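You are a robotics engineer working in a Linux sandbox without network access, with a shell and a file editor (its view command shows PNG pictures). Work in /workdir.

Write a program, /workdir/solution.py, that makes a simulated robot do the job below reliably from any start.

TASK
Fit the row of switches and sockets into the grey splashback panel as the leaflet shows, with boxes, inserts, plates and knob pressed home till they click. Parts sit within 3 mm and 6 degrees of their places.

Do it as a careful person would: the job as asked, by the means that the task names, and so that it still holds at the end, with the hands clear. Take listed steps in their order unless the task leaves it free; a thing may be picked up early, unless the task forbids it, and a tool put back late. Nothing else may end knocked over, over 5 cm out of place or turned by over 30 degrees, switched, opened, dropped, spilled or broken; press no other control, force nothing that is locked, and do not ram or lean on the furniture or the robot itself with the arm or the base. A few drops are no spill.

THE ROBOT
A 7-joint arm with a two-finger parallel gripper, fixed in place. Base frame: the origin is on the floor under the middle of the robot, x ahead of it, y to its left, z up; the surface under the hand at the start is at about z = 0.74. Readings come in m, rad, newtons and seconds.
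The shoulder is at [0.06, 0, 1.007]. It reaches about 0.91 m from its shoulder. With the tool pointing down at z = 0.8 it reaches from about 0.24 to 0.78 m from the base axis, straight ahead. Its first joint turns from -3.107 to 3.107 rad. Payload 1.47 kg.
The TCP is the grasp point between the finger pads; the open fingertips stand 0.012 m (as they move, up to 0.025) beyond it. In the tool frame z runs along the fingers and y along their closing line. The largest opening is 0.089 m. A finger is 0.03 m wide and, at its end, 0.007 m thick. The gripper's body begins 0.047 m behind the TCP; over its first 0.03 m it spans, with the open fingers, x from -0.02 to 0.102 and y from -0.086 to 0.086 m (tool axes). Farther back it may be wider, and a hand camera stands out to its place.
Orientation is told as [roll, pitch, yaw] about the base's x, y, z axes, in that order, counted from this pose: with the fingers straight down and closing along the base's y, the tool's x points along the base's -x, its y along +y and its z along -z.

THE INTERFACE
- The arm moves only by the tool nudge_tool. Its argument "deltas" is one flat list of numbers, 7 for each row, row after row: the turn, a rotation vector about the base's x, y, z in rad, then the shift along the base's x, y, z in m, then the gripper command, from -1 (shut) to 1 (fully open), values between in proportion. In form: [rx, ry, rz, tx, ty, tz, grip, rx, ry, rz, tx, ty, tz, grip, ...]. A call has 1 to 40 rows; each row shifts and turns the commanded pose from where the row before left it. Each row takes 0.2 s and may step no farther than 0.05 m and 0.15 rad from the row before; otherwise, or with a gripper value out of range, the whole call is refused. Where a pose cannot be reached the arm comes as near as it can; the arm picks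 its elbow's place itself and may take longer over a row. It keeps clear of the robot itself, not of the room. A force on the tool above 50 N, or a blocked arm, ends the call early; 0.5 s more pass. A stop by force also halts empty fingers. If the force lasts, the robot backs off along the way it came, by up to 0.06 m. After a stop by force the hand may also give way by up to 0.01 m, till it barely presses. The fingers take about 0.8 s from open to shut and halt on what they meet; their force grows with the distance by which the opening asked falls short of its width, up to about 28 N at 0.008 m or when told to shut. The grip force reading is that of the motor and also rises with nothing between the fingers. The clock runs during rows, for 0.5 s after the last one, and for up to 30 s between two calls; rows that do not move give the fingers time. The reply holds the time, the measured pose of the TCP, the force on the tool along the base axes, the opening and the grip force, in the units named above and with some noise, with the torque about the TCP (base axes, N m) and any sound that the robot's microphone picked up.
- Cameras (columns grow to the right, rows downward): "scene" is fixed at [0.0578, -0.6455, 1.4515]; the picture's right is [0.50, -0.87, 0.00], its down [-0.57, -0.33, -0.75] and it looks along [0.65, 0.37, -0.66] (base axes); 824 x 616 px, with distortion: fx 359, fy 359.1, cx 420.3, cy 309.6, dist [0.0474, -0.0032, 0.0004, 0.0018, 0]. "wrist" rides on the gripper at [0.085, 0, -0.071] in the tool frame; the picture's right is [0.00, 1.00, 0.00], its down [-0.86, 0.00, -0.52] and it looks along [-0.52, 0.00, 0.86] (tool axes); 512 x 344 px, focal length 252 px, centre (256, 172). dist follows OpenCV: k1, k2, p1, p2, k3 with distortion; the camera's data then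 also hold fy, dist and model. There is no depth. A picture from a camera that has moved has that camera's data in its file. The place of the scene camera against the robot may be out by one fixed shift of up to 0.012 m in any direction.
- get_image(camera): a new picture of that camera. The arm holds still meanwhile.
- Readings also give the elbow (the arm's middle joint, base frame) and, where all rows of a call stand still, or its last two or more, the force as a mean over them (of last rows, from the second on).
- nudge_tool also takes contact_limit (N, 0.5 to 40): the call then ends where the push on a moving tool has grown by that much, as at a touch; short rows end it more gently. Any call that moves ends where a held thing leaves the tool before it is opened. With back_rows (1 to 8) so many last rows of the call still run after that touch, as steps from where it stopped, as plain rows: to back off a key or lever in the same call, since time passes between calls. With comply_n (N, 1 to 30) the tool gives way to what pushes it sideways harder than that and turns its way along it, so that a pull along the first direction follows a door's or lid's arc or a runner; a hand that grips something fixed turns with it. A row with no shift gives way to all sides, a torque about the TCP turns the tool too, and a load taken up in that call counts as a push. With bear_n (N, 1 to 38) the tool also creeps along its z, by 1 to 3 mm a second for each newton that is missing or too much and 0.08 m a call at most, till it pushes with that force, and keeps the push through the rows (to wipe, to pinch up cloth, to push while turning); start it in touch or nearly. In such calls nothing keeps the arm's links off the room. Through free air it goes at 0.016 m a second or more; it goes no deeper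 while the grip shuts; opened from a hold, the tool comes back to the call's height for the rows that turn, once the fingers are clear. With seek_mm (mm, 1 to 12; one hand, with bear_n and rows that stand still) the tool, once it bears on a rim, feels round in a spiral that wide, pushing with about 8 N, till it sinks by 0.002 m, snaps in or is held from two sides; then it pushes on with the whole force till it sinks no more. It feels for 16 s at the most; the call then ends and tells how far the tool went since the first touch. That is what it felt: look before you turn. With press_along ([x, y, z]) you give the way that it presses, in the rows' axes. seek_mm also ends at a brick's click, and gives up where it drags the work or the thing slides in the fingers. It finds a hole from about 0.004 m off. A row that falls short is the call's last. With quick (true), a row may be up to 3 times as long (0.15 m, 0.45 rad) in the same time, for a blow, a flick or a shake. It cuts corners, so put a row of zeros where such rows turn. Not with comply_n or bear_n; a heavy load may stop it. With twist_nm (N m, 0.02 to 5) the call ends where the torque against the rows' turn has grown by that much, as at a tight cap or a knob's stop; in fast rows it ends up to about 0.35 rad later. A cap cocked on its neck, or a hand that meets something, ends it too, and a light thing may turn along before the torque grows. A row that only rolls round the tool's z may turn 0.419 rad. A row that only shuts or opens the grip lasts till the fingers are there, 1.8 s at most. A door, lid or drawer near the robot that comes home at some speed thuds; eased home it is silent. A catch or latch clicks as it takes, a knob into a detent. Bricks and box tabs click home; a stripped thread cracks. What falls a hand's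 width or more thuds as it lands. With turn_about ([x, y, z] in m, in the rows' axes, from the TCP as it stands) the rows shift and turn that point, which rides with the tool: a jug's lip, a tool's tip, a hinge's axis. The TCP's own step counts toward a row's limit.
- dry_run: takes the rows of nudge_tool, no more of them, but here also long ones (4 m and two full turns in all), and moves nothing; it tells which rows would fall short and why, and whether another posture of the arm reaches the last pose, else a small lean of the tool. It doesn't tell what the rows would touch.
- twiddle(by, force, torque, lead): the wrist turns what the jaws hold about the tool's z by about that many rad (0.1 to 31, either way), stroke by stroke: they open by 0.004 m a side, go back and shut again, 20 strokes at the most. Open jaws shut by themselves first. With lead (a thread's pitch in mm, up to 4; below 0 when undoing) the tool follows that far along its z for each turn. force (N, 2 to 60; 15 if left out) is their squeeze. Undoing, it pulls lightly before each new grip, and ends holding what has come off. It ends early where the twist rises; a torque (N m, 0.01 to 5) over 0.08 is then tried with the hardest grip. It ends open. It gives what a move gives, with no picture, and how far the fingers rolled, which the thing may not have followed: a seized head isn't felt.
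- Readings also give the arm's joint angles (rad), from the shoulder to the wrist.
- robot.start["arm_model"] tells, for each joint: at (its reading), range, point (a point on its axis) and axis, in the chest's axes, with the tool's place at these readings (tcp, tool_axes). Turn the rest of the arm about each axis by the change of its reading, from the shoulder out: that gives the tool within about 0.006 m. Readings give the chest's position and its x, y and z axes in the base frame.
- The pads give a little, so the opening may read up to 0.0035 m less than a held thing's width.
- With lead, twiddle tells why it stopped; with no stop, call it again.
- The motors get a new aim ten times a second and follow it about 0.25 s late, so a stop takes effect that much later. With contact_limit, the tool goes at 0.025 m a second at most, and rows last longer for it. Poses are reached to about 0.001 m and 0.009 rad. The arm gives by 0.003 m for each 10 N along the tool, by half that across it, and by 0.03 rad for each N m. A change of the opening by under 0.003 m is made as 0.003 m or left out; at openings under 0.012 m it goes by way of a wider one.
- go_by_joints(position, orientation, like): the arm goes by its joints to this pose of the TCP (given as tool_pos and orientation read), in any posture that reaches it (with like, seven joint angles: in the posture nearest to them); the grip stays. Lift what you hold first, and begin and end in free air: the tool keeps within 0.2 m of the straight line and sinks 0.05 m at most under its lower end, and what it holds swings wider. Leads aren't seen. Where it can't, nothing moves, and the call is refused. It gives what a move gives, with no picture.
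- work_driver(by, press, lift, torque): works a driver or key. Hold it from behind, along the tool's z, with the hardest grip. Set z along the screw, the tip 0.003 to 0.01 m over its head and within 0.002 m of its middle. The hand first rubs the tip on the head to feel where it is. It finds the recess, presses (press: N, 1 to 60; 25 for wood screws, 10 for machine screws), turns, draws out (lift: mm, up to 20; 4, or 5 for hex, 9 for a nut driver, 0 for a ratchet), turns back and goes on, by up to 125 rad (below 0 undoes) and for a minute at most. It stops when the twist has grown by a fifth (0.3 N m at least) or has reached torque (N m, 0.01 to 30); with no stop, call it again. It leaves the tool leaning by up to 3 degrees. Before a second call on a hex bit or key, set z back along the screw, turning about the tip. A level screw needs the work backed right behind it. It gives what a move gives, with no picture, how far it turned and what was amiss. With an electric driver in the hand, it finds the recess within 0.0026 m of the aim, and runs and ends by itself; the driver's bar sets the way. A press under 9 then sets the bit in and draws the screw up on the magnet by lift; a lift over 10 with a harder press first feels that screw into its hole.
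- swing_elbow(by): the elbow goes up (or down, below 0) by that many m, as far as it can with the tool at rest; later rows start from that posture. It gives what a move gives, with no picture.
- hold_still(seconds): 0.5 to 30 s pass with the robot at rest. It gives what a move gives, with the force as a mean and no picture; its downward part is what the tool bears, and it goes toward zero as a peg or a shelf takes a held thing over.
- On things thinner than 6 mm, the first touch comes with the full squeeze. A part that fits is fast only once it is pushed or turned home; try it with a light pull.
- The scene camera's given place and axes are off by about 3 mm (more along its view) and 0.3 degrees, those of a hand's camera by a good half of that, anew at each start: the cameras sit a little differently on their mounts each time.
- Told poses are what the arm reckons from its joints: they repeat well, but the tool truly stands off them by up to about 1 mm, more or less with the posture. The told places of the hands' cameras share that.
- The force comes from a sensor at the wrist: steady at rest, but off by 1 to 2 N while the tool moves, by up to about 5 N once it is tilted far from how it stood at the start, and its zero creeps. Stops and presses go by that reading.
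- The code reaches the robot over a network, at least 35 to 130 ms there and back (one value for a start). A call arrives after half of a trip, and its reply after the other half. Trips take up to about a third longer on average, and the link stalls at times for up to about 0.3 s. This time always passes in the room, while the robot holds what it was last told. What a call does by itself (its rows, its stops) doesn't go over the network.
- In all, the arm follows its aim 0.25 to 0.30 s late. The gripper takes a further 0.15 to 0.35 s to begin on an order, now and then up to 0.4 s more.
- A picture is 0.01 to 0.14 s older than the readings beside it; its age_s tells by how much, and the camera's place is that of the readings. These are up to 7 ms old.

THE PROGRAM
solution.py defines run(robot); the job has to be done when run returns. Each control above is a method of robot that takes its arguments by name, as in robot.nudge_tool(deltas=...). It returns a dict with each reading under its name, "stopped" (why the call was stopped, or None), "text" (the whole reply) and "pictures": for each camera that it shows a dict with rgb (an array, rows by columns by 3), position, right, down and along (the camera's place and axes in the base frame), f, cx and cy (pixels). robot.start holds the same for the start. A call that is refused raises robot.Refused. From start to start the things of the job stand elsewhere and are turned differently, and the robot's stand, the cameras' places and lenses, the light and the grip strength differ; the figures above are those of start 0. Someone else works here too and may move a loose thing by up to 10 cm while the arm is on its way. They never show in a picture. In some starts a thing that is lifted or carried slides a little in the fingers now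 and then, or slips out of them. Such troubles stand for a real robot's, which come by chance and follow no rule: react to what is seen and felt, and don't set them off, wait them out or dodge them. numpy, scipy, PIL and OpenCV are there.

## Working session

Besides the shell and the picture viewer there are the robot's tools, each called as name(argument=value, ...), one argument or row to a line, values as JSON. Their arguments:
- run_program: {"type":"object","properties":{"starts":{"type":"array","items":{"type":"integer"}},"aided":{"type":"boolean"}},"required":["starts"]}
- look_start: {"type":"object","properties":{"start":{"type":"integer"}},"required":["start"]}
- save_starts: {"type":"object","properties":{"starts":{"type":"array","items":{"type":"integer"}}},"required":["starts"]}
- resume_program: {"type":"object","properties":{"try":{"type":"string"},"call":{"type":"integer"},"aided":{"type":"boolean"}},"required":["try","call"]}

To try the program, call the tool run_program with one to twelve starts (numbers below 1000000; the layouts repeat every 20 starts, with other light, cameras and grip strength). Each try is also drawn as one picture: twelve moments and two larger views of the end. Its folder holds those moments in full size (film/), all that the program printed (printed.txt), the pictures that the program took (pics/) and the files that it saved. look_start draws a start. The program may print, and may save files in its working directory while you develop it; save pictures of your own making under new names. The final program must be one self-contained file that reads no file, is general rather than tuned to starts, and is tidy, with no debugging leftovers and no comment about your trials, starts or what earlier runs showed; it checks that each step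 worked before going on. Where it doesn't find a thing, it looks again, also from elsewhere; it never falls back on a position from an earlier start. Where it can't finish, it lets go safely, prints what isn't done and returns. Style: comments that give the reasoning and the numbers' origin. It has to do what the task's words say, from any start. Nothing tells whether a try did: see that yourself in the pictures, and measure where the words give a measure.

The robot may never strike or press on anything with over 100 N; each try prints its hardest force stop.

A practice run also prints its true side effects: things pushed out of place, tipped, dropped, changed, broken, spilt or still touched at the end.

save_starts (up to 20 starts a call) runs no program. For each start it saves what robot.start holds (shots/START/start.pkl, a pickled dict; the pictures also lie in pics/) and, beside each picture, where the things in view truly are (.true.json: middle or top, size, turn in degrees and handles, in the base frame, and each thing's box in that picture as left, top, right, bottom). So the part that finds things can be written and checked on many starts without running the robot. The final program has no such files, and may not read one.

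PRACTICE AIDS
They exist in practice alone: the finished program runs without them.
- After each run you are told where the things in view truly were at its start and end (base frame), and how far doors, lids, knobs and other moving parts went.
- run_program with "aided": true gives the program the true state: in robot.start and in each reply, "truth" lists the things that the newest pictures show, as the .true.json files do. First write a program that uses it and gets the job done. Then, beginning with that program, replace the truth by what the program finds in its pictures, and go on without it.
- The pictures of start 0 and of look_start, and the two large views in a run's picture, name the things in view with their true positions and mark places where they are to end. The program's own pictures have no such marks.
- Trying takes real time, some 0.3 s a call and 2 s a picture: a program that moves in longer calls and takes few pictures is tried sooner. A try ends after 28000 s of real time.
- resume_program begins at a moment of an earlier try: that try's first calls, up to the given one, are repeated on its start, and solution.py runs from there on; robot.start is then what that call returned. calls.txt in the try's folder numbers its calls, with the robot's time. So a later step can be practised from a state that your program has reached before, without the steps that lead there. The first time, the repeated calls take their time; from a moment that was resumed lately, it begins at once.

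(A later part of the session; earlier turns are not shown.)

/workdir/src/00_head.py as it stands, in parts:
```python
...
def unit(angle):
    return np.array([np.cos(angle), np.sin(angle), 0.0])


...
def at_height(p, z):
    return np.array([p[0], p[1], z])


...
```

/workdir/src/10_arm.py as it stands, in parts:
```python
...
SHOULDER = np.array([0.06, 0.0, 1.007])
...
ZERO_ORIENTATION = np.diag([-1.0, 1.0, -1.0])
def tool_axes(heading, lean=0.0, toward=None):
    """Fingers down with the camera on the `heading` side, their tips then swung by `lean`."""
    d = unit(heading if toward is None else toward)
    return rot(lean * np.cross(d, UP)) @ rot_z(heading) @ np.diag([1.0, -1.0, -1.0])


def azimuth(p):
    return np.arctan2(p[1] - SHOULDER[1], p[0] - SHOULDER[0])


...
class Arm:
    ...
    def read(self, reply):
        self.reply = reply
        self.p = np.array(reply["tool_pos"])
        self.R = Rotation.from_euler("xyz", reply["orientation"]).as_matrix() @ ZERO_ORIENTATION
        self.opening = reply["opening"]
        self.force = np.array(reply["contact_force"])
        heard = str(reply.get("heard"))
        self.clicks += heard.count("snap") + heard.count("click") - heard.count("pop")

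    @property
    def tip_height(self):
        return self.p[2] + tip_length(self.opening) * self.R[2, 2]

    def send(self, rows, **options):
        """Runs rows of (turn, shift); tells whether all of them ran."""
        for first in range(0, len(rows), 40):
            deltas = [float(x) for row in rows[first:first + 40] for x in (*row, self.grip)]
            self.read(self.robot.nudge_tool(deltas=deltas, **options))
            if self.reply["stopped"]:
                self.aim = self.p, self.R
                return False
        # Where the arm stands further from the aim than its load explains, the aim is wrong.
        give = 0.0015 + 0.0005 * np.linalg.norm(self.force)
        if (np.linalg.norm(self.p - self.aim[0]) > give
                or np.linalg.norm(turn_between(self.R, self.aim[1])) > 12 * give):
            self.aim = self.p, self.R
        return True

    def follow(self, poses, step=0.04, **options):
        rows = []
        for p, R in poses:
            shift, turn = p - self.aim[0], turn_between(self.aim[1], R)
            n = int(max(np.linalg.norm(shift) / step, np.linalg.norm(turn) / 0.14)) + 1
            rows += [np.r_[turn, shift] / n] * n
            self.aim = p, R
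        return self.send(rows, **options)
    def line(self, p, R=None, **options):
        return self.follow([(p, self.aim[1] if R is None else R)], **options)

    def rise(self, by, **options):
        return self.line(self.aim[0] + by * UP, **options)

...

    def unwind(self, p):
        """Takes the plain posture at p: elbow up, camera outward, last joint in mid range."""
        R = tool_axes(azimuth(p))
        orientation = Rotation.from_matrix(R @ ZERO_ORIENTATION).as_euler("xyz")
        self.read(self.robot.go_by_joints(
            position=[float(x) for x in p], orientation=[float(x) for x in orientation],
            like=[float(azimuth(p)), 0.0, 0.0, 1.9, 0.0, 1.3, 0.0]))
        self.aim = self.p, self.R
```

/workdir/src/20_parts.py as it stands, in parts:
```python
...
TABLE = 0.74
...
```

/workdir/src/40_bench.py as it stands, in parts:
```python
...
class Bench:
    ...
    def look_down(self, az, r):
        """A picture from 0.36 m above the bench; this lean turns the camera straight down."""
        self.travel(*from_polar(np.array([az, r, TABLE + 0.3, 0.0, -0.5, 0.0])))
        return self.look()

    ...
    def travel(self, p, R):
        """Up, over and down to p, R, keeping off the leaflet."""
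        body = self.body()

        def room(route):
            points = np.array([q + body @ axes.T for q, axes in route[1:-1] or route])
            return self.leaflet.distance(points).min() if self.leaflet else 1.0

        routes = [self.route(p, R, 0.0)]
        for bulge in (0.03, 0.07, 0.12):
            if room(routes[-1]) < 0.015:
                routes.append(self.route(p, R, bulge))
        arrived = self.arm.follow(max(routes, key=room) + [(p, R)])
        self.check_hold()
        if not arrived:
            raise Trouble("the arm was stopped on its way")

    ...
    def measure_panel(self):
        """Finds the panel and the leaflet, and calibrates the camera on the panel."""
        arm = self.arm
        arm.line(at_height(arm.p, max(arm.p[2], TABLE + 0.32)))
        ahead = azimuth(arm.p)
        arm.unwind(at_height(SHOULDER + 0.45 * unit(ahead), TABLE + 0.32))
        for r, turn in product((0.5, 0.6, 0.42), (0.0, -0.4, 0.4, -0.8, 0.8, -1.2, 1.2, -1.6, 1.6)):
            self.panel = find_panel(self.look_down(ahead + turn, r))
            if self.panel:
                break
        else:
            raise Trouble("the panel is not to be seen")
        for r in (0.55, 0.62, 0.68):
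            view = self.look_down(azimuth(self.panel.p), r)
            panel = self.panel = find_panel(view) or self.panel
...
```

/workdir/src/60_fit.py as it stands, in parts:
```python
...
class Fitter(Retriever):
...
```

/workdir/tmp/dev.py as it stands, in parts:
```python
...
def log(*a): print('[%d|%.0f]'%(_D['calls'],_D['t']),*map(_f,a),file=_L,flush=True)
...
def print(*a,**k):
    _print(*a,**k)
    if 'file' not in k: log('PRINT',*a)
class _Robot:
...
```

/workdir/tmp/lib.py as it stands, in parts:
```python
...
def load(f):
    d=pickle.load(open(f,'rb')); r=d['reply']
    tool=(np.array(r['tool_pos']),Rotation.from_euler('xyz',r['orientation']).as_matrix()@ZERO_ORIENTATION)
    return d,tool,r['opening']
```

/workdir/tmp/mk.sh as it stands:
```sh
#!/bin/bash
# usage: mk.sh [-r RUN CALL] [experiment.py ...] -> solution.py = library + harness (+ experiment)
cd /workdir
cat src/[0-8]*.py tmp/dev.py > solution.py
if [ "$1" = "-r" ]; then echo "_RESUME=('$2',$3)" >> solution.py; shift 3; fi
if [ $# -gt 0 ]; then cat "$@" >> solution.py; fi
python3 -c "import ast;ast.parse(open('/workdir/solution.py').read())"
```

View /workdir/runs/082_start211/film.png

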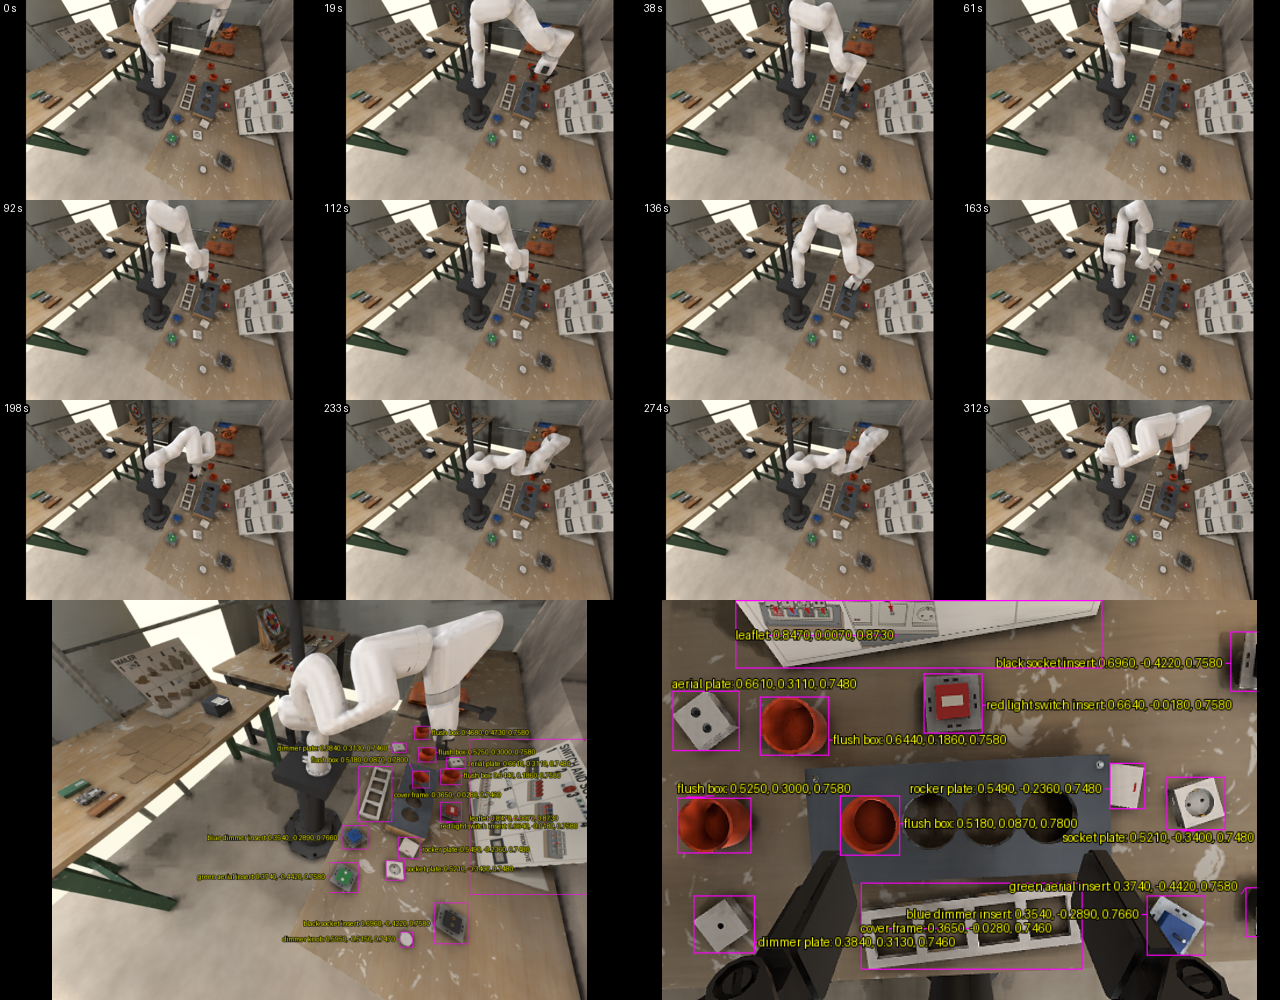

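```bash
cd /workdir; cat > tmp/q.py <<'E'
import sys,glob,pickle,numpy as np
np.set_printoptions(precision=2,suppress=True,linewidth=200)
for f in sorted(glob.glob('/workdir/runs/%s*/d_*.pkl'%sys.argv[1])):
    d=pickle.load(open(f,'rb')); r=d['reply']
    print(f.split('/')[-1][:22].ljust(22),np.array(r['joint angles']),'elbow',np.array(r['elbow']),np.array(r['tool_pos']))
E
python3 tmp/q.py 082_start211 | sed -n '1,3p;17,34p'; python3 - <<'E'
import pickle
d=pickle.load(open('/workdir/runs/082_start211/d_031_approach.pkl','rb'))
print(d['reply']['text'])
E
echo; python3 tmp/q.py 082_start210 | awk 'NR%4==0' | cut -c1-110;
```

```text
d_001_measure_panel.pk [ 0.56 -0.27  0.02  2.3   0.02  0.61 -0.01] elbow [ 0.04 -0.01  1.3 ] [0.48 0.27 1.04]
d_002_measure_panel.pk [ 0.33 -0.27 -0.14  2.3  -0.06  0.61  0.04] elbow [ 0.04 -0.02  1.3 ] [0.55 0.09 1.04]
d_003_measure_panel.pk [ 0.21 -0.1  -0.26  2.13 -0.04  0.61  0.02] elbow [ 0.08 -0.01  1.3 ] [ 0.61 -0.03  1.04]
d_017_survey.pkl       [-0.04  0.3  -0.49  1.68  0.22  0.7  -0.14] elbow [ 0.19 -0.03  1.27] [ 0.65 -0.3   1.04]
d_018_survey.pkl       [-0.3   0.34 -0.68  1.67  0.32  0.72 -0.2 ] elbow [ 0.18 -0.07  1.27] [ 0.48 -0.51  1.04]
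d_019_view_into.pkl    [ 0.3  -0.11 -0.13  2.75 -0.48  0.17  0.63] elbow [ 0.08 -0.    1.3 ] [0.45 0.09 0.83]
d_020_view_into.pkl    [ 0.47 -0.11 -0.31  2.75 -0.51  0.17  0.64] elbow [ 0.08 -0.01  1.3 ] [0.45 0.09 0.83]
d_021_view_into.pkl    [ 0.52 -0.12 -0.36  2.75 -0.53  0.18  0.67] elbow [ 0.08 -0.01  1.3 ] [0.45 0.09 0.83]
d_022_look_around.pkl  [ 2.68 -0.68 -1.3   1.87  2.13 -1.15 -2.29] elbow [ 0.24 -0.03  1.24] [0.4  0.32 1.04]
d_023_view_into.pkl    [ 2.3  -0.59 -1.7   2.4   1.85 -0.78 -1.62] elbow [ 0.21 -0.09  1.25] [0.45 0.09 0.83]
d_024_view_into.pkl    [ 2.   -0.61 -1.61  2.44  1.86 -0.73 -1.82] elbow [ 0.18 -0.13  1.25] [0.45 0.01 0.83]
d_025_view_into.pkl    [ 1.77 -0.7  -1.57  2.42  1.85 -0.75 -2.06] elbow [ 0.15 -0.17  1.23] [ 0.45 -0.06  0.83]
d_026_view_into.pkl    [ 1.61 -0.82 -1.59  2.33  1.87 -0.81 -2.33] elbow [ 0.12 -0.21  1.21] [ 0.45 -0.13  0.83]
d_027_approach.pkl     [ 2.63 -0.82 -1.58  2.21  2.2  -1.14 -2.19] elbow [ 0.27 -0.06  1.21] [0.34 0.19 0.86]
d_028_approach.pkl     [ 3.06 -1.41 -1.55  1.2   1.72 -1.65 -2.37] elbow [0.35 0.03 1.05] [0.53 0.23 0.85]
d_029_approach.pkl     [ 3.06 -1.41 -1.55  1.21  1.72 -1.65 -2.37] elbow [0.35 0.03 1.06] [0.53 0.24 0.85]
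d_030_approach.pkl     [ 3.06 -1.35 -1.54  1.23  1.76 -1.65 -2.37] elbow [0.35 0.03 1.07] [0.53 0.24 0.87]
d_031_approach.pkl     [ 3.06 -1.34 -1.52  1.24  1.77 -1.66 -2.36] elbow [0.35 0.03 1.08] [0.52 0.25 0.88]
d_032_approach.pkl     [ 3.06 -1.31 -1.52  1.25  1.78 -1.66 -2.36] elbow [0.35 0.03 1.08] [0.52 0.25 0.89]
d_033_approach.pkl     [ 3.06 -1.31 -1.51  1.27  1.78 -1.65 -2.35] elbow [0.35 0.03 1.09] [0.52 0.26 0.9 ]
d_034_approach.pkl     [ 3.06 -1.32 -1.49  1.28  1.76 -1.65 -2.35] elbow [0.35 0.03 1.08] [0.52 0.26 0.9 ]
t: 248.7
tool_pos: [0.5236, 0.2488, 0.8832]
orientation: [-0.016, 0.028, -2.745]
contact_force: [0.1, -0.5, -0.5]
wrist_torque: [0.07, 0.02, 0.01]
opening: 0.0889
finger_force: 0.0
joint angles: [3.061, -1.34, -1.524, 1.239, 1.766, -1.658, -2.361]
elbow: [0.3482, 0.029, 1.0772]
out of reach, approached as far as the arm can: row 2 (row 2: joint 1, 6 at its end (1 is at the shoulder); short by 0.027 m and 0.087 rad)
joints allow a turn about the tool's z of: [5.411, -0.698]
chest position: [-0.0001, 0.0001, 1.0072]
chest axes: [[1.0, 0.0, 0.0], [0.0, 1.0, 0.0], [0.0, 0.0, 1.0]]

d_004_measure_panel.pk [ 0.37  0.06  0.27  2.01 -0.01  1.08 -1.72] elbow [0.12 0.04 1.3 ] [0.45 0.29 0.96]
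d_008_survey.pkl       [-0.09 -0.27 -0.21  2.29 -0.1   0.61  0.07] elbow [ 0.03 -0.01  1.3 ] [ 0.54 -0.16  1.0
d_012_survey.pkl       [ 0.82 -0.3   0.51  2.29  0.27  0.63 -0.2 ] elbow [ 0.01 -0.01  1.3 ] [0.16 0.49 1.04]
d_016_survey.pkl       [ 0.05  0.27  0.06  1.68 -0.01  0.69  0.  ] elbow [0.19 0.01 1.27] [0.72 0.07 1.04]
d_020_view_into.pkl    [ 0.3  -0.05  0.3   2.69  0.43  0.18 -0.59] elbow [0.09 0.02 1.3 ] [0.41 0.22 0.83]
d_024_view_into.pkl    [ 0.02 -0.06  0.59  2.68  0.49  0.19 -0.64] elbow [0.09 0.03 1.3 ] [0.41 0.22 0.83]
d_028_approach.pkl     [ 0.21 -0.27  0.82  2.58  0.28  0.78 -0.21] elbow [0.01 0.03 1.3 ] [0.25 0.31 0.86]
d_032_approach.pkl     [-0.05  0.71  0.17  1.28 -0.12  1.17  0.7 ] elbow [ 0.29 -0.    1.2 ] [0.71 0.04 0.88]
d_036_approach.pkl     [ 0.03  1.05 -0.2   0.91 -0.48  0.73  1.09] elbow [ 0.34 -0.    1.11] [ 0.86 -0.13  0.8
d_040_survey.pkl       [ 0.76 -0.52  0.35  2.48  0.3   0.67 -0.23] elbow [-0.03 -0.06  1.29] [0.24 0.4  1.04]
d_044_survey.pkl       [ 0.42  0.28  0.34  1.69 -0.13  0.69  0.08] elbow [0.17 0.07 1.27] [0.56 0.44 1.04]
d_048_approach.pkl     [ 0.11  0.61 -0.18  1.44  0.12  1.09  0.61] elbow [0.27 0.01 1.22] [ 0.69 -0.01  0.88]
d_052_approach.pkl     [ 0.15 -0.11  0.16  2.49  0.04  0.76 -0.47] elbow [0.08 0.01 1.3 ] [0.43 0.12 0.86]
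d_056_measure_held.pkl [ 0.34 -0.14  0.39  2.5   0.09  0.77 -1.69] elbow [0.06 0.02 1.3 ] [0.35 0.26 0.87]
d_060_measure_held.pkl [ 0.44 -0.03 -0.06  2.38 -0.    0.79  1.17] elbow [0.1  0.02 1.3 ] [0.45 0.16 0.87]
d_064_approach.pkl     [-0.07  0.91 -0.01  1.01  0.01  1.22 -0.01] elbow [ 0.32 -0.02  1.15] [ 0.75 -0.05  0.8
```

```bash
cd /workdir; tmp/L 082_start213 . 200 | grep -v TEXT | tail -40;  python3 tmp/q.py 082_start213 | tail -32 | cut -c1-130
```

```text
[261|499]   lower True [-0.4 -0.2  1.8] F [ 0.1 -0.6 -0.6]
[267|507]   touch 1.5023
[268|509]     bear 22.0000 0.8119 [-4.2  2.3 23.8]
[269|510]     bear 30.0000 0.8112 [-6.8  3.5 32.5]
[270|511]   proud 0.3005 7 7
[271|512]   pressed true-est [0.  0.2 0.3] yaw 0.0 tilt 0
[271|512] SNAP 271 fit_part green insert
[274|519] approach #41 green insert score 0.91 true-est [0.1 0.5 0.3] yaw 0.3 tilt 0 r 0.73 lean 0.14 twist 0.71 open 58 RELOCATE 5.7s
[278|528]   grip 42.1 F [-0.1 -0.5  0.2] q [-1.2  1.1  0.2  0.9 -0.1  1.1 -0.7]
[282|535]   laid aside at [ 340.5 -139.2    0. ]
[285|540] approach #42 green insert score 0.96 true-est [-0.  -0.2  0.3] yaw -0.3 tilt 0 r 0.60 lean 0.00 twist -0.87 open 58 upright 3.6s
[289|549]   grip 42.1 F [ 0.3 -0.5 -0.2] q [-1.   0.6 -0.1  1.7  0.1  0.8  0.8]
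[291|553]   match 0.8649 0.8649
[291|553]   held #43 True shift [-0.3  0.1  0.5] turn [0.1 9.1 3.2] true-est [0.4 0.7 0.8] yaw 0.1 tilt 0 open 42.1
[295|560]    try 1 [-0.1 -0.9 49.2] -1.6469
[296|562]    try 1 [-0.2  0.  36.9] -1.6454
[296|562]   lower True [-0.2  0.   1.9] F [ 1.1 -0.4 -0.6]
[302|571]   touch 1.4026
[303|572]     bear 22.0000 0.8108 [-3.9  1.5 21.9]
[304|574]   proud -0.0999 8 8
[305|574]   pressed true-est [0.  0.2 0.3] yaw 0.0 tilt 0
[305|574] SNAP 305 fit_part cover frame
[310|588] approach #45 cover frame score 0.97 true-est [0.4 0.3 0.3] yaw 0.4 tilt 0 r 0.35 lean 0.00 twist -2.89 open 31 upright 14.9s
[314|599]   grip 14.7 F [ 0.1 -0.8  0.2] q [-1.5  0.1  1.1  2.7 -0.1  0.4  3. ]
[315|605] STOPPED nudge_tool stopped in row 29: the held thing left the tool; the commanded pose is now the measured one
[316|607] TROUBLE in measure_held the cover frame slipped out of the fingers
[316|607] PRINT the cover frame slipped out of the fingers
[320|612] DROP at [ -0.3 -89.4 100.4] no truth
[320|612] SNAP 320 fit_part cover frame
[322|616] approach cover frame NOT THERE
[329|631] approach cover frame NOT THERE
[331|635] approach cover frame NOT THERE
[335|652] approach cover frame NOT THERE
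[355|693] survey 36s [('knob', 0.23), ('knob', 0.16), ('box', 0.36), ('knob', 0.16), ('knob', 0.22), ('knob', 0.57), ('cover', 0.57), ('knob', 0.51), ('knob', 0.43), ('knob', 0.4), ('aeria', 1.0), ('k
[357|698] approach cover frame NOT THERE
[377|739] survey 34s [('box', 0.36), ('knob', 0.16), ('knob', 0.22), ('knob', 0.57), ('knob', 0.51), ('knob', 0.43), ('knob', 0.4), ('aeria', 1.0), ('knob', 0.18), ('knob', 0.16), ('knob', 0.15), ('co
[379|746] approach cover frame NOT THERE
[379|746] PRINT the cover frame is not to be found
[381|750] PRINT Not fitted: cover frame, rocker plate, dimmer plate, socket plate, aerial plate, knob
[383|752] RESULT fitted 8 clicks 8 bad [] real 640s
d_043_measure_held.pkl [-0.9   0.06  0.26  2.2  -0.02  0.89 -0.62] elbow [ 0.11 -0.05  1.3 ] [ 0.43 -0.27  0.89]
d_044_approach.pkl     [-0.61 -0.31  0.44  2.66  0.18  0.78 -0.2 ] elbow [0.03 0.04 1.3 ] [ 0.39 -0.06  0.86]
d_045_approach.pkl     [-1.27 -0.39  0.9   2.62  0.41  0.82  2.57] elbow [0.08 0.09 1.29] [ 0.38 -0.13  0.86]
d_046_look_around.pkl  [-0.85 -0.66  0.37  2.55  0.38  0.74 -0.29] elbow [-0.02  0.12  1.27] [ 0.43 -0.17  1.04]
d_047_approach.pkl     [-0.83 -0.3   0.35  2.66  0.14  0.77 -0.66] elbow [0.05 0.04 1.3 ] [ 0.36 -0.16  0.86]
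d_048_look_around.pkl  [-0.87 -0.32  0.23  2.34  0.13  0.62 -0.1 ] elbow [0.04 0.04 1.3 ] [ 0.45 -0.28  1.04]
d_049_approach.pkl     [-0.59 -0.41  0.31  2.75  0.17  0.79 -0.5 ] elbow [0.01 0.05 1.3 ] [ 0.35 -0.09  0.86]
d_050_approach.pkl     [-0.98 -0.53  1.46  2.56 -0.07  1.28  2.34] elbow [0.02 0.15 1.26] [0.3  0.01 0.86]
d_051_approach.pkl     [-0.65 -0.28  0.18  2.66  0.07  0.77 -0.6 ] elbow [0.04 0.03 1.3 ] [ 0.36 -0.16  0.86]
d_052_survey.pkl       [-1.06 -0.48  0.06  2.47  0.04  0.65 -0.03] elbow [0.02 0.08 1.29] [ 0.3  -0.37  1.04]
d_053_survey.pkl       [-0.8  -0.49  0.21  2.48  0.17  0.66 -0.12] elbow [0.   0.07 1.29] [ 0.43 -0.24  1.04]
d_054_survey.pkl       [-0.54 -0.51  0.35  2.47  0.28  0.67 -0.21] elbow [-0.02  0.07  1.29] [ 0.5  -0.07  1.04]
d_055_survey.pkl       [-0.27 -0.54  0.49  2.46  0.41  0.7  -0.3 ] elbow [-0.04  0.05  1.28] [0.48 0.12 1.04]
d_056_survey.pkl       [ 0.   -0.58  0.61  2.45  0.53  0.74 -0.38] elbow [-0.07  0.03  1.28] [0.4  0.28 1.04]
d_057_survey.pkl       [-0.04  0.39  0.85  1.66 -0.44  0.75  0.27] elbow [0.2  0.03 1.26] [0.57 0.42 1.04]
d_058_survey.pkl       [-0.35  0.34  0.71  1.67 -0.35  0.73  0.22] elbow [ 0.2  -0.01  1.27] [0.7  0.17 1.04]
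d_059_survey.pkl       [-0.63  0.31  0.55  1.67 -0.26  0.71  0.17] elbow [ 0.18 -0.06  1.27] [ 0.71 -0.1   1.04]
d_060_survey.pkl       [-0.87  0.28  0.33  1.68 -0.15  0.7   0.1 ] elbow [ 0.16 -0.09  1.27] [ 0.61 -0.36  1.04]
d_061_survey.pkl       [-1.15  0.27  0.17  1.68 -0.08  0.7   0.06] elbow [ 0.12 -0.11  1.28] [ 0.42 -0.55  1.04]
d_062_approach.pkl     [-0.86 -0.31  0.38  2.67  0.16  0.77 -0.66] elbow [0.05 0.05 1.3 ] [ 0.36 -0.16  0.86]
d_063_survey.pkl       [-1.41 -0.1   0.01  2.13 -0.01  0.61  0.01] elbow [ 0.06 -0.02  1.3 ] [ 0.16 -0.54  1.04]
d_064_survey.pkl       [-1.15 -0.1   0.18  2.13  0.01  0.61 -0.  ] elbow [ 0.08 -0.02  1.3 ] [ 0.37 -0.45  1.04]
d_065_survey.pkl       [-1.04 -0.11  0.48  2.13  0.07  0.62 -0.05] elbow [0.09 0.   1.3 ] [ 0.53 -0.29  1.04]
d_066_survey.pkl       [-0.78 -0.12  0.63  2.12  0.11  0.62 -0.08] elbow [0.09 0.02 1.3 ] [ 0.61 -0.07  1.04]
d_067_survey.pkl       [-0.59 -0.15  0.85  2.12  0.19  0.62 -0.13] elbow [0.08 0.04 1.3 ] [0.59 0.16 1.04]
d_068_survey.pkl       [-0.41  0.38  0.81  1.66 -0.42  0.74  0.26] elbow [ 0.2  -0.02  1.27] [0.69 0.19 1.04]
d_069_survey.pkl       [-0.74  0.34  0.71  1.67 -0.35  0.73  0.22] elbow [ 0.18 -0.07  1.27] [ 0.71 -0.09  1.04]
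d_070_survey.pkl       [-1.02  0.31  0.54  1.68 -0.25  0.71  0.15] elbow [ 0.15 -0.1   1.27] [ 0.62 -0.35  1.04]
d_071_survey.pkl       [-1.25  0.28  0.31  1.68 -0.14  0.7   0.1 ] elbow [ 0.12 -0.12  1.28] [ 0.43 -0.55  1.04]
d_072_survey.pkl       [-1.52  0.27  0.14  1.68 -0.07  0.7   0.04] elbow [ 0.07 -0.13  1.28] [ 0.18 -0.65  1.04]
d_073_approach.pkl     [-1.04 -0.32  0.56  2.65  0.24  0.78 -0.72] elbow [0.06 0.06 1.3 ] [ 0.36 -0.16  0.86]
d_074_run.pkl          [-1.07 -0.39  0.66  2.32  0.41  0.67 -0.3 ] elbow [0.05 0.08 1.29] [ 0.52 -0.17  1.04]
```

```bash
cd /workdir; cat > tmp/pp.py <<'E'
import sys,glob,pickle,numpy as np,cv2
# usage: pp.py RUN cols n n n -> tmp/pp.png
ims=[]
for n in sys.argv[3:]:
    f=glob.glob('/workdir/runs/%s*/d_%03d_*.pkl'%(sys.argv[1],int(n)))[0]
    im=pickle.load(open(f,'rb'))['pic']['rgb'][...,::-1].copy()
    cv2.putText(im,f.split('/')[-1][2:-4],(5,18),0,0.55,(0,255,255),1); ims.append(im)
c=int(sys.argv[2])
while len(ims)%c: ims.append(ims[0]*0)
cv2.imwrite('/workdir/tmp/pp.png',np.vstack([np.hstack(ims[i:i+c]) for i in range(0,len(ims),c)]))
E
python3 tmp/pp.py 082_start213 3 45 46 47 49 50 53
```

```text
(no output)
```

View /workdir/tmp/pp.png

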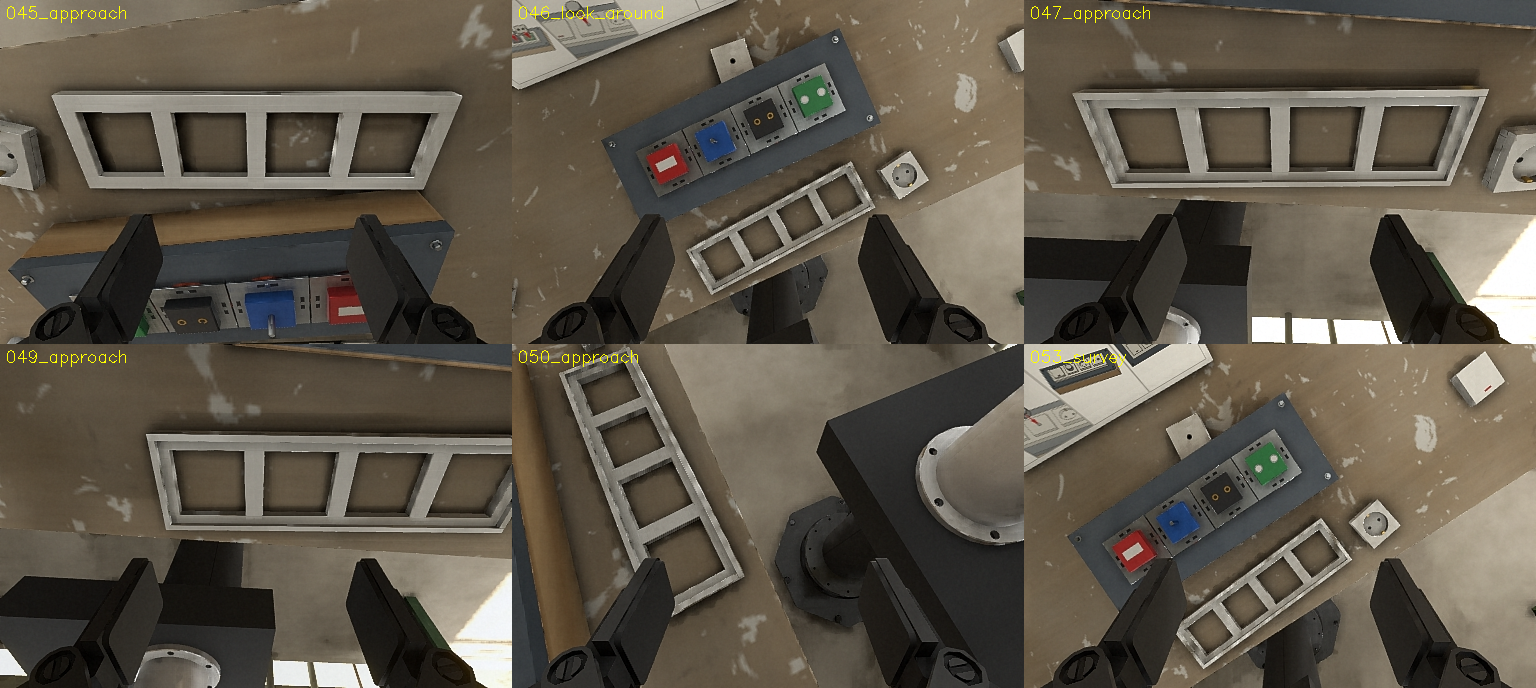

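```bash
cd /workdir; for f in runs/*/log.txt; do grep -H -E "DROP at|slipped out|slid down" $f | grep -E "TROUBLE|DROP" | sed 's/runs\///; s/\/log.txt//' | cut -c1-170; done | head -90
```

```text
024_start124:[105|189] TROUBLE in lay_aside the box slipped out of the fingers
024_start124:[109|194] DROP at [-79.9  -6.7  64. ] true-est [-26.9   5.8 -42.5] yaw 0.0 tilt 0
024_start126:[156|274] TROUBLE in measure_held the red insert slipped out of the fingers
024_start126:[160|282] DROP at [-22.5  89.7  66.1] true-est [  7.1  34.7 -66.2] yaw 53.4 tilt 0
038_start144:[132|273] TROUBLE in measure_held the red insert slipped out of the fingers
038_start144:[136|279] DROP at [193.6 -90.6  69. ] true-est [ 38.1   2.2 -69.2] yaw 18.8 tilt 0
038_start144:[190|376] TROUBLE in measure_held the black insert slipped out of the fingers
038_start144:[194|383] DROP at [429.1  49.   45.1] true-est [ 32.3   8.  -45.3] yaw -6.5 tilt 0
038_start146:[146|300] TROUBLE in measure_held the blue insert slipped out of the fingers
038_start146:[150|305] DROP at [152.3 -75.9  71.2] true-est [ 307.3  156.2 -813.1] yaw 44.0 tilt 0
038_start147:[289|535] TROUBLE in measure_held the rocker plate slipped out of the fingers
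038_start147:[293|541] DROP at [248.6  -3.8  59.2] true-est [ 44.   -6.5 -58.2] yaw 0.2 tilt 0
038_start152:[218|405] TROUBLE in measure_held the green insert slipped out of the fingers
038_start152:[222|410] DROP at [305.6  87.   45.2] true-est [ 15.9  40.  -45.1] yaw -1.5 tilt 0
038_start152:[229|422] TROUBLE in measure_held the green insert slipped out of the fingers
038_start152:[233|429] DROP at [290.  104.1  45. ] true-est [ 28.6  22.9 -44.9] yaw 7.9 tilt 0
038_start155:[194|390] TROUBLE in measure_held the blue insert slipped out of the fingers
038_start155:[198|396] DROP at [ 188.4 -133.3   60.9] true-est [ 22.7 -33.3 -61.3] yaw 0.0 tilt 0
082_start213:[316|607] TROUBLE in measure_held the cover frame slipped out of the fingers
082_start213:[320|612] DROP at [ -0.3 -89.4 100.4] no truth
```

```bash
cd /workdir; ls runs | wc -l; ls -d runs/0{1,2,3}* | tr '\n' ' '; echo; for r in 038_start144 038_start146 038_start147 038_start152 038_start155 024_start124 024_start126; do echo == $r; grep -B4 -A3 "slipped out" runs/$r/log.txt | grep -v -E "PRINT|SNAP" | cut -c1-170; done; grep -h "held #" runs/038*/log.txt | awk '{print}' | cut -c1-150 | awk -F'[][]' '{split($4,a," "); if (a[1]^2+a[2]^2+a[3]^2>4) print}' | head -30
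```

```text
133
runs/010_start111 runs/010_start112 runs/010_start113 runs/010_start114 runs/010_start115 runs/010_start116 runs/010_start117 runs/010_start118 runs/010_start119 runs/011_start116 runs/012_start112 runs/013_start112 runs/014_start112 runs/015_start112 runs/016_start112 runs/017_start116 runs/018_start116 runs/019_start116 runs/020_start116 runs/021_start104 runs/021_start116 runs/022_start112 runs/023_start116 runs/024_start121 runs/024_start122 runs/024_start123 runs/024_start124 runs/024_start125 runs/024_start126 runs/025_start126 runs/026_start126 runs/027_start124 runs/028_start124 runs/029_start124 runs/030_start124 runs/031_start121 runs/031_start122 runs/031_start123 runs/031_start126 runs/032_start121 runs/033_start123 runs/034_start123 runs/035_start123 runs/036_start126 runs/037_start126 runs/038_start142 runs/038_start144 runs/038_start145 runs/038_start146 runs/038_start147 runs/038_start148 runs/038_start149 runs/038_start152 runs/038_start155 runs/038_start156 runs/038_start157 runs/038_start159 runs/039_start146 
== 038_start144
[127|261] approach #24 red insert score 0.91 true-est [-0.4  0.5 -0.2] yaw 0.1 tilt 0 r 0.43 lean 0.00 twist 1.05 open 58 upright 5.4s
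[131|272]   grip 42.0 F [ 0.   0.  -0.1] q [ 0.1  0.2  0.1  2.4 -0.   0.6 -1. ]
[132|273] STOPPED nudge_tool stopped in row 6: the held thing left the tool; the commanded pose is now the measured one
[132|273] TROUBLE in measure_held the red insert slipped out of the fingers
[136|279] DROP at [193.6 -90.6  69. ] true-est [ 38.1   2.2 -69.2] yaw 18.8 tilt 0
[138|284] approach #26 red insert score 1.00 true-est [-0.5  0.5 -0.2] yaw -0.3 tilt 0 r 0.44 lean 0.00 twist 1.20 open 58 upright 4.9s
--
[185|366] approach #30 black insert score 0.81 true-est [-1.3  0.4 -0.2] yaw 0.2 tilt 0 r 0.69 lean 0.00 twist -0.96 open 58 upright 5.1s
[189|374]   grip 42.0 F [ 0.2  0.  -0.5] q [ 0.1  1.  -0.   1.   0.   1.1  0.9]
[190|376] STOPPED nudge_tool stopped in row 5: the held thing left the tool; the commanded pose is now the measured one
[190|376] TROUBLE in measure_held the black insert slipped out of the fingers
[194|383] DROP at [429.1  49.   45.1] true-est [ 32.3   8.  -45.3] yaw -6.5 tilt 0
[196|388] approach #32 black insert score 0.85 true-est [-0.2  0.8 -0.2] yaw 0.2 tilt 0 r 0.69 lean 0.00 twist -0.95 open 58 upright 3.2s
== 038_start146
[141|289] approach #24 blue insert score 0.89 true-est [-0.5 -0.1  0.1] yaw 0.0 tilt 0 r 0.54 lean 0.00 twist -0.70 open 58 upright 4.4s
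[145|298]   grip 42.0 F [ 0.4 -0.3  0. ] q [ 0.2  0.5 -0.1  1.9  0.1  0.7  0.6]
[146|300] STOPPED nudge_tool stopped in row 9: the held thing left the tool; the commanded pose is now the measured one
[146|300] TROUBLE in measure_held the blue insert slipped out of the fingers
[148|302] heard thud, thud
[150|305] DROP at [152.3 -75.9  71.2] true-est [ 307.3  156.2 -813.1] yaw 44.0 tilt 0
== 038_start147
[284|525] approach #37 rocker plate score 1.00 true-est [ 0.6 -0.2  1. ] yaw 0.4 tilt 0 r 0.67 lean 0.00 twist 1.09 open 71 upright 2.8s
[288|532]   grip 54.4 F [ 0.7 -0.3  0.3] q [ 0.1  0.9  0.   1.2 -0.   1.  -1.1]
[289|535] STOPPED nudge_tool stopped in row 9: the held thing left the tool; the commanded pose is now the measured one
[289|535] TROUBLE in measure_held the rocker plate slipped out of the fingers
[293|541] DROP at [248.6  -3.8  59.2] true-est [ 44.   -6.5 -58.2] yaw 0.2 tilt 0
[295|545] approach #39 rocker plate score 1.00 true-est [ 0.7 -0.6  1. ] yaw 0.2 tilt 0 r 0.65 lean 0.00 twist 0.88 open 71 upright 2.1s
== 038_start152
[213|395] approach #32 green insert score 0.98 true-est [-1.3  0.7  0.1] yaw -0.4 tilt 0 r 0.70 lean 0.00 twist 0.42 open 58 upright 3.3s
[217|403]   grip 42.0 F [0.2 0.  0. ] q [ 0.2  1.   0.1  1.  -0.1  1.1 -0.4]
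[218|405] STOPPED nudge_tool stopped in row 7: the held thing left the tool; the commanded pose is now the measured one
[218|405] TROUBLE in measure_held the green insert slipped out of the fingers
[222|410] DROP at [305.6  87.   45.2] true-est [ 15.9  40.  -45.1] yaw -1.5 tilt 0
[224|413] approach #34 green insert score 0.95 true-est [-1.5  0.3  0.1] yaw -0.4 tilt 0 r 0.67 lean 0.00 twist 0.35 open 58 upright 2.3s
[228|421]   grip 42.0 F [ 0.4 -0.2  0.2] q [ 0.2  0.9  0.1  1.2 -0.1  1.  -0.3]
[229|422] STOPPED nudge_tool stopped in row 5: the held thing left the tool; the commanded pose is now the measured one
[229|422] TROUBLE in measure_held the green insert slipped out of the fingers
[233|429] DROP at [290.  104.1  45. ] true-est [ 28.6  22.9 -44.9] yaw 7.9 tilt 0
[235|433] approach #36 green insert score 1.00 true-est [-1.  -0.2  0.1] yaw 0.6 tilt 0 r 0.67 lean 0.00 twist 0.49 open 58 upright 3.2s
== 038_start155
[189|377] approach #26 blue insert score 0.98 true-est [ 0.3  0.1 -0.4] yaw -0.4 tilt 0 r 0.50 lean 0.00 twist 0.64 open 58 upright 6.5s
[193|388]   grip 42.0 F [ 0.1  0.5 -0.5] q [-0.5  0.4 -0.1  2.1  0.1  0.7 -0.7]
[194|390] STOPPED nudge_tool stopped in row 5: the held thing left the tool; the commanded pose is now the measured one
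[194|390] TROUBLE in measure_held the blue insert slipped out of the fingers
[198|396] DROP at [ 188.4 -133.3   60.9] true-est [ 22.7 -33.3 -61.3] yaw 0.0 tilt 0
[200|400] approach #28 blue insert score 1.00 true-est [-0.4  0.1 -0.4] yaw -0.2 tilt 0 r 0.48 lean 0.00 twist 0.63 open 58 upright 6.5s
== 024_start124
[99|177]   pressed true-est [ 0.8 -2.1 19.8] yaw 0.0 tilt 30
[103|186]   grip 67.3 F [0.2 0.3 0.6] q [ 0.7  0.2  0.2  2.2 -0.1  0.7  0.2]
[104|188] STOPPED nudge_tool stopped in row 6: the held thing left the tool; the commanded pose is now the measured one
[105|189] STOPPED nudge_tool stopped in row 4: the held thing left the tool; the commanded pose is now the measured one
[105|189] TROUBLE in lay_aside the box slipped out of the fingers
[109|194] DROP at [-79.9  -6.7  64. ] true-est [-26.9   5.8 -42.5] yaw 0.0 tilt 0
[111|198] approach #23 box score 1.00 true-est [-0.8 -0.3 -0.5] yaw 0.0 tilt 0 r 0.58 lean 0.00 twist -0.00 open 86 upright 2.4s
== 024_start126
[151|263] approach #26 red insert score 1.00 true-est [-1.3 -0.3 -0.1] yaw -0.0 tilt 0 r 0.69 lean 0.00 twist 1.23 open 58 upright 3.4s
[155|272]   grip 42.0 F [-0.4 -0.4  7. ] q [ 0.5  1.   0.3  1.  -0.2  1.1 -1.1]
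[156|274] STOPPED nudge_tool stopped in row 9: the force on the tool passed its limit at 50 N (the readings are from after the stop); the commanded pose is now the measur
[156|274] TROUBLE in measure_held the red insert slipped out of the fingers
[160|282] DROP at [-22.5  89.7  66.1] true-est [  7.1  34.7 -66.2] yaw 53.4 tilt 0
[162|286] approach #28 red insert score 0.98 true-est [-1.3 -0.9 -0.1] yaw 0.6 tilt 0 r 0.65 lean 0.00 twist 0.19 open 58 upright 2.1s
[240|456]   held #34 True shift [-1.2 -0.2  6.6] turn [ -2.9 -26.3   4.1] true-est [0.1 0.2 0.2] yaw 0.3 tilt 2 open 41.9
[228|455]   held #31 True shift [-0.5  0.   3.2] turn [1.7 9.2 0.1] true-est [0.  1.  0.4] yaw -0.2 tilt 0 open 42.0
[372|690]   held #45 True shift [-2.6  0.4  1.7] turn [   2.4 -145.1   -0.4] true-est [-0.3  1.7  1.7] yaw 0.0 tilt 0 open 30.8
```

```bash
cd /workdir; python3 - <<'E'
import re
p='src/10_arm.py'; s=open(p).read()
old=s[s.index('    def unwind(self, p):'):]
new='''    @property
    def wound(self):
        """Whether a hand that leant far has left the wrist flipped or the elbow out sideways."""
        joints = self.reply["joint angles"]
        return joints[5] < 0 or max(abs(joints[2]), abs(joints[4])) > 1.5

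    def unwind(self):
        """Goes up and takes the plain posture: elbow up, camera outward, last joint mid range."""
        az, height = azimuth(self.p), TABLE + 0.32
        self.rise(max(height - self.p[2], 0.0))
        orientation = Rotation.from_matrix(tool_axes(az) @ ZERO_ORIENTATION).as_euler("xyz")
        self.read(self.robot.go_by_joints(
            position=[float(x) for x in at_height(SHOULDER + 0.45 * unit(az), height)],
            orientation=[float(x) for x in orientation],
            like=[float(az), 0.0, 0.0, 1.9, 0.0, 1.3, 0.0]))
        self.aim = self.p, self.R


'''
open(p,'w').write(s.replace(old,new))
p='src/40_bench.py'; s=open(p).read()
s=s.replace('''        arm.line(at_height(arm.p, max(arm.p[2], TABLE + 0.32)))
        ahead = azimuth(arm.p)
        arm.unwind(at_height(SHOULDER + 0.45 * unit(ahead), TABLE + 0.32))
''','''        arm.unwind()
        ahead = azimuth(arm.p)
''')
s=s.replace('''        """Up, over and down to p, R, keeping off the leaflet."""
        body = self.body()
''','''        """Up, over and down to p, R, keeping off the leaflet."""
        if self.held is None and self.arm.wound:
            self.arm.unwind()
        body = self.body()
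''')
open(p,'w').write(s)
E
cat > tmp/e40.py <<'E'
def run(robot):
    j=Fitter(_Robot(robot)); arm=j.arm
    log('q',np.array(arm.reply['joint angles']),arm.wound)
    j.look_down(azimuth(arm.p),0.5)
    log('q',np.array(arm.reply['joint angles']),arm.wound)
E
tmp/mk.sh -r 082_start211 172 tmp/e40.py; tmp/L 082_start214 . 200 | grep -v TEXT | sed -n 1,50p
```

```text
[20|35] panel [380.4 351.9 739.9] yaw -0.7885 mount [-0.1 -0.  -2.4  1.9  1.3  0.5] gains [103.3 100.  100.2] 22s
[41|84] survey 77s [('knob', 0.39), ('green', 0.92), ('knob', 0.24), ('knob', 0.24), ('knob', 0.38), ('knob', 0.34), ('knob', 0.57), ('knob', 0.46), ('knob', 0.4), ('box', 0.98), ('knob', 0.38), ('aer
[43|92]   under dimmer plate 1.0000 0.9615 0.6073 [-5.5  1.7  0. ] true-est [-0.7 -0.1 -0.2] yaw 0.2 tilt 0
[51|114]   under dimmer plate 1.0000 0.9038 0.6585 [-5.1  7.5  0. ] true-est [-0.5  0.5 -0.2] yaw 0.1 tilt 0
[59|132]   under dimmer plate 0.9565 0.8846 0.6429 [-3.4  8.9  0. ] true-est [-0.  -0.2 -0.2] yaw 0.6 tilt 0
[67|150]   under dimmer plate 1.0000 0.9231 0.5840 [-0.6  8.   0. ] true-est [ 0.   0.7 -0.2] yaw -0.1 tilt 0
[75|168]   under dimmer plate 1.0000 0.6154 0.6239 [-0.2 18.9  0. ] true-est [-0.5 -0.4 -0.2] yaw 0.6 tilt 0
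[75|168] SNAP 75 tip_up
[82|184]    arc (0, -8) [-11.3   5.8] gap 3.3 angle 0 [  2.5 -10.4   5.8]
[83|186]    arc (13, -8) [-10.4  15.1] gap 2.1 angle 9 [ 0.8 -7.3  0.4]
[93|200] ATTEMPT failed
[98|208]   under dimmer plate 1.0000 0.6346 0.6383 [-0.4 18.2  0. ] true-est [-0.2  0.4 -0.2] yaw 0.5 tilt 0
[98|208] SNAP 98 tip_up
[105|224]    arc (0, -8) [-11.3   5.6] gap 3.3 angle 0 [ 0.  -8.9  4.7]
[106|226]    arc (13, -8) [-9.9 15.9] gap 1.7 angle 10 [ 0.1 -8.4  0.5]
[116|240] ATTEMPT failed
[121|248]   under dimmer plate 1.0000 0.6346 0.5858 [-0.1 18.2  0. ] true-est [-0.5  0.4 -0.2] yaw 0.1 tilt 0
[121|248] SNAP 121 tip_up
[128|264]    arc (0, -8) [-11.    5.9] gap 3.0 angle 0 [ 1.2 -8.8  3.9]
[129|266]    arc (13, -8) [-10.   15.5] gap 1.8 angle 10 [ 1.4 -7.7  0.1]
[139|279] ATTEMPT failed
[144|288]   under dimmer plate 1.0000 0.6346 0.6379 [-0.  18.5  0. ] true-est [-0.6  0.1 -0.2] yaw 0.1 tilt 0
[144|288] SNAP 144 tip_up
[151|303]    arc (0, -8) [-11.3   5.7] gap 3.4 angle 0 [ 0.  -9.1  4.5]
[152|305]    arc (13, -8) [-9.9 15.6] gap 1.7 angle 10 [ 0.2 -8.7  0.2]
[162|319] ATTEMPT failed
[167|328]   under dimmer plate 1.0000 0.6346 0.5725 [-0.3 18.4  0. ] true-est [-0.4  0.2 -0.2] yaw 0.4 tilt 0
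[167|328] SNAP 167 tip_up
[174|343]    arc (0, -8) [-11.3   5.9] gap 3.3 angle 0 [-0.1 -9.1  4.3]
[175|345]    arc (13, -8) [-9.9 15.2] gap 1.7 angle 9 [ 1.4 -8.1  0.2]
[185|359] ATTEMPT failed
[190|368]   under dimmer plate 1.0000 0.6346 0.6678 [ 0.  17.8  0. ] true-est [-0.7  0.8 -0.2] yaw 0.2 tilt 0
[190|368] SNAP 190 tip_up
[197|384]    arc (0, -8) [-10.8   6.1] gap 2.8 angle 0 [ 1.4 -9.3  4.5]
[198|386]    arc (13, -8) [-10.   16.6] gap 1.8 angle 11 [ 1.2 -7.1  0.5]
[208|400] ATTEMPT failed
[213|408]   under dimmer plate 1.0000 0.6346 0.5542 [ 0.1 18.1  0. ] true-est [-0.8  0.5 -0.2] yaw 0.0 tilt 0
[213|408] SNAP 213 tip_up
[220|424]    arc (0, -8) [-11.2   5.9] gap 3.2 angle 0 [ 0.5 -8.6  4.6]
[221|425]    arc (13, -8) [-10.1  15.3] gap 1.8 angle 9 [ 1.2 -7.8  0.5]
[231|439] ATTEMPT failed
[236|448]   under dimmer plate 1.0000 0.6346 0.5682 [ 0.7 17.9  0. ] true-est [-1.3  0.7 -0.2] yaw 0.3 tilt 0
[236|448] SNAP 236 tip_up
[243|464]    arc (0, -8) [-11.3   5.8] gap 3.3 angle 0 [ 0.  -9.5  5.1]
[244|466]    arc (13, -8) [-10.   16.4] gap 1.8 angle 11 [ 1.4 -6.9  0.6]
[254|479] ATTEMPT failed
[259|488]   under dimmer plate 1.0000 0.6346 0.6323 [ 0.5 18.1  0. ] true-est [ 0.2  0.5 -0.2] yaw 0.2 tilt 0
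[259|488] SNAP 259 tip_up
[266|503]    arc (0, -8) [-10.9   6.4] gap 2.8 angle 1 [ 1.2 -8.4  4.6]
[267|505]    arc (13, -8) [-10.   15.9] gap 1.8 angle 10 [-0.2 -8.   0.8]
```

resume_program(
  try="082_start211",
  call=172,
  aided=true,
)

```text
start 211: the program ran to its end; ended at 303 s after 4 calls; force stops 0; side effects: none; picture: runs/083_start211/film.png
truly, at the start (base frame, m): cover frame middle [0.365, -0.028, 0.746], turned -86.0 degrees; flush box middle [0.34, 0.197, 0.758], turned 81.0 degrees; flush box middle [0.525, 0.3, 0.758], turned 37.0 degrees; flush box middle [0.644, 0.186, 0.758], turned -179.0 degrees; flush box middle [0.468, 0.473, 0.758], turned 16.0 degrees; red light switch insert middle [0.664, -0.018, 0.758], turned 92.0 degrees; blue dimmer insert middle [0.354, -0.289, 0.766], turned 56.0 degrees; black socket insert middle [0.696, -0.422, 0.758], turned 83.0 degrees; green aerial insert middle [0.374, -0.442, 0.758], turned 86.0 degrees; rocker plate middle [0.549, -0.236, 0.748], turned -11.0 degrees; dimmer plate middle [0.524, 0.06, 0.746], turned 8.0 degrees; socket plate middle [0.521, -0.34, 0.748], turned -74.0 degrees; aerial plate middle [0.661, 0.311, 0.748], turned -147.0 degrees; dimmer knob middle [0.595, -0.515, 0.747], turned 31.0 degrees
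truly, at the end (base frame, m): cover frame middle [0.365, -0.028, 0.746], turned -86.0 degrees; flush box middle [0.518, 0.087, 0.78], turned 45.0 degrees; flush box middle [0.525, 0.3, 0.758], turned 37.0 degrees; flush box middle [0.644, 0.186, 0.758], turned -179.0 degrees; flush box middle [0.468, 0.473, 0.758], turned 16.0 degrees; red light switch insert middle [0.664, -0.018, 0.758], turned 92.0 degrees; blue dimmer insert middle [0.354, -0.289, 0.766], turned 56.0 degrees; black socket insert middle [0.696, -0.422, 0.758], turned 83.0 degrees; green aerial insert middle [0.374, -0.442, 0.758], turned 86.0 degrees; rocker plate middle [0.549, -0.236, 0.748], turned -11.0 degrees; dimmer plate middle [0.384, 0.313, 0.746], turned 32.0 degrees; socket plate middle [0.521, -0.34, 0.748], turned -74.0 degrees; aerial plate middle [0.661, 0.311, 0.748], turned -147.0 degrees; dimmer knob middle [0.595, -0.515, 0.747], turned 31.0 degrees
```

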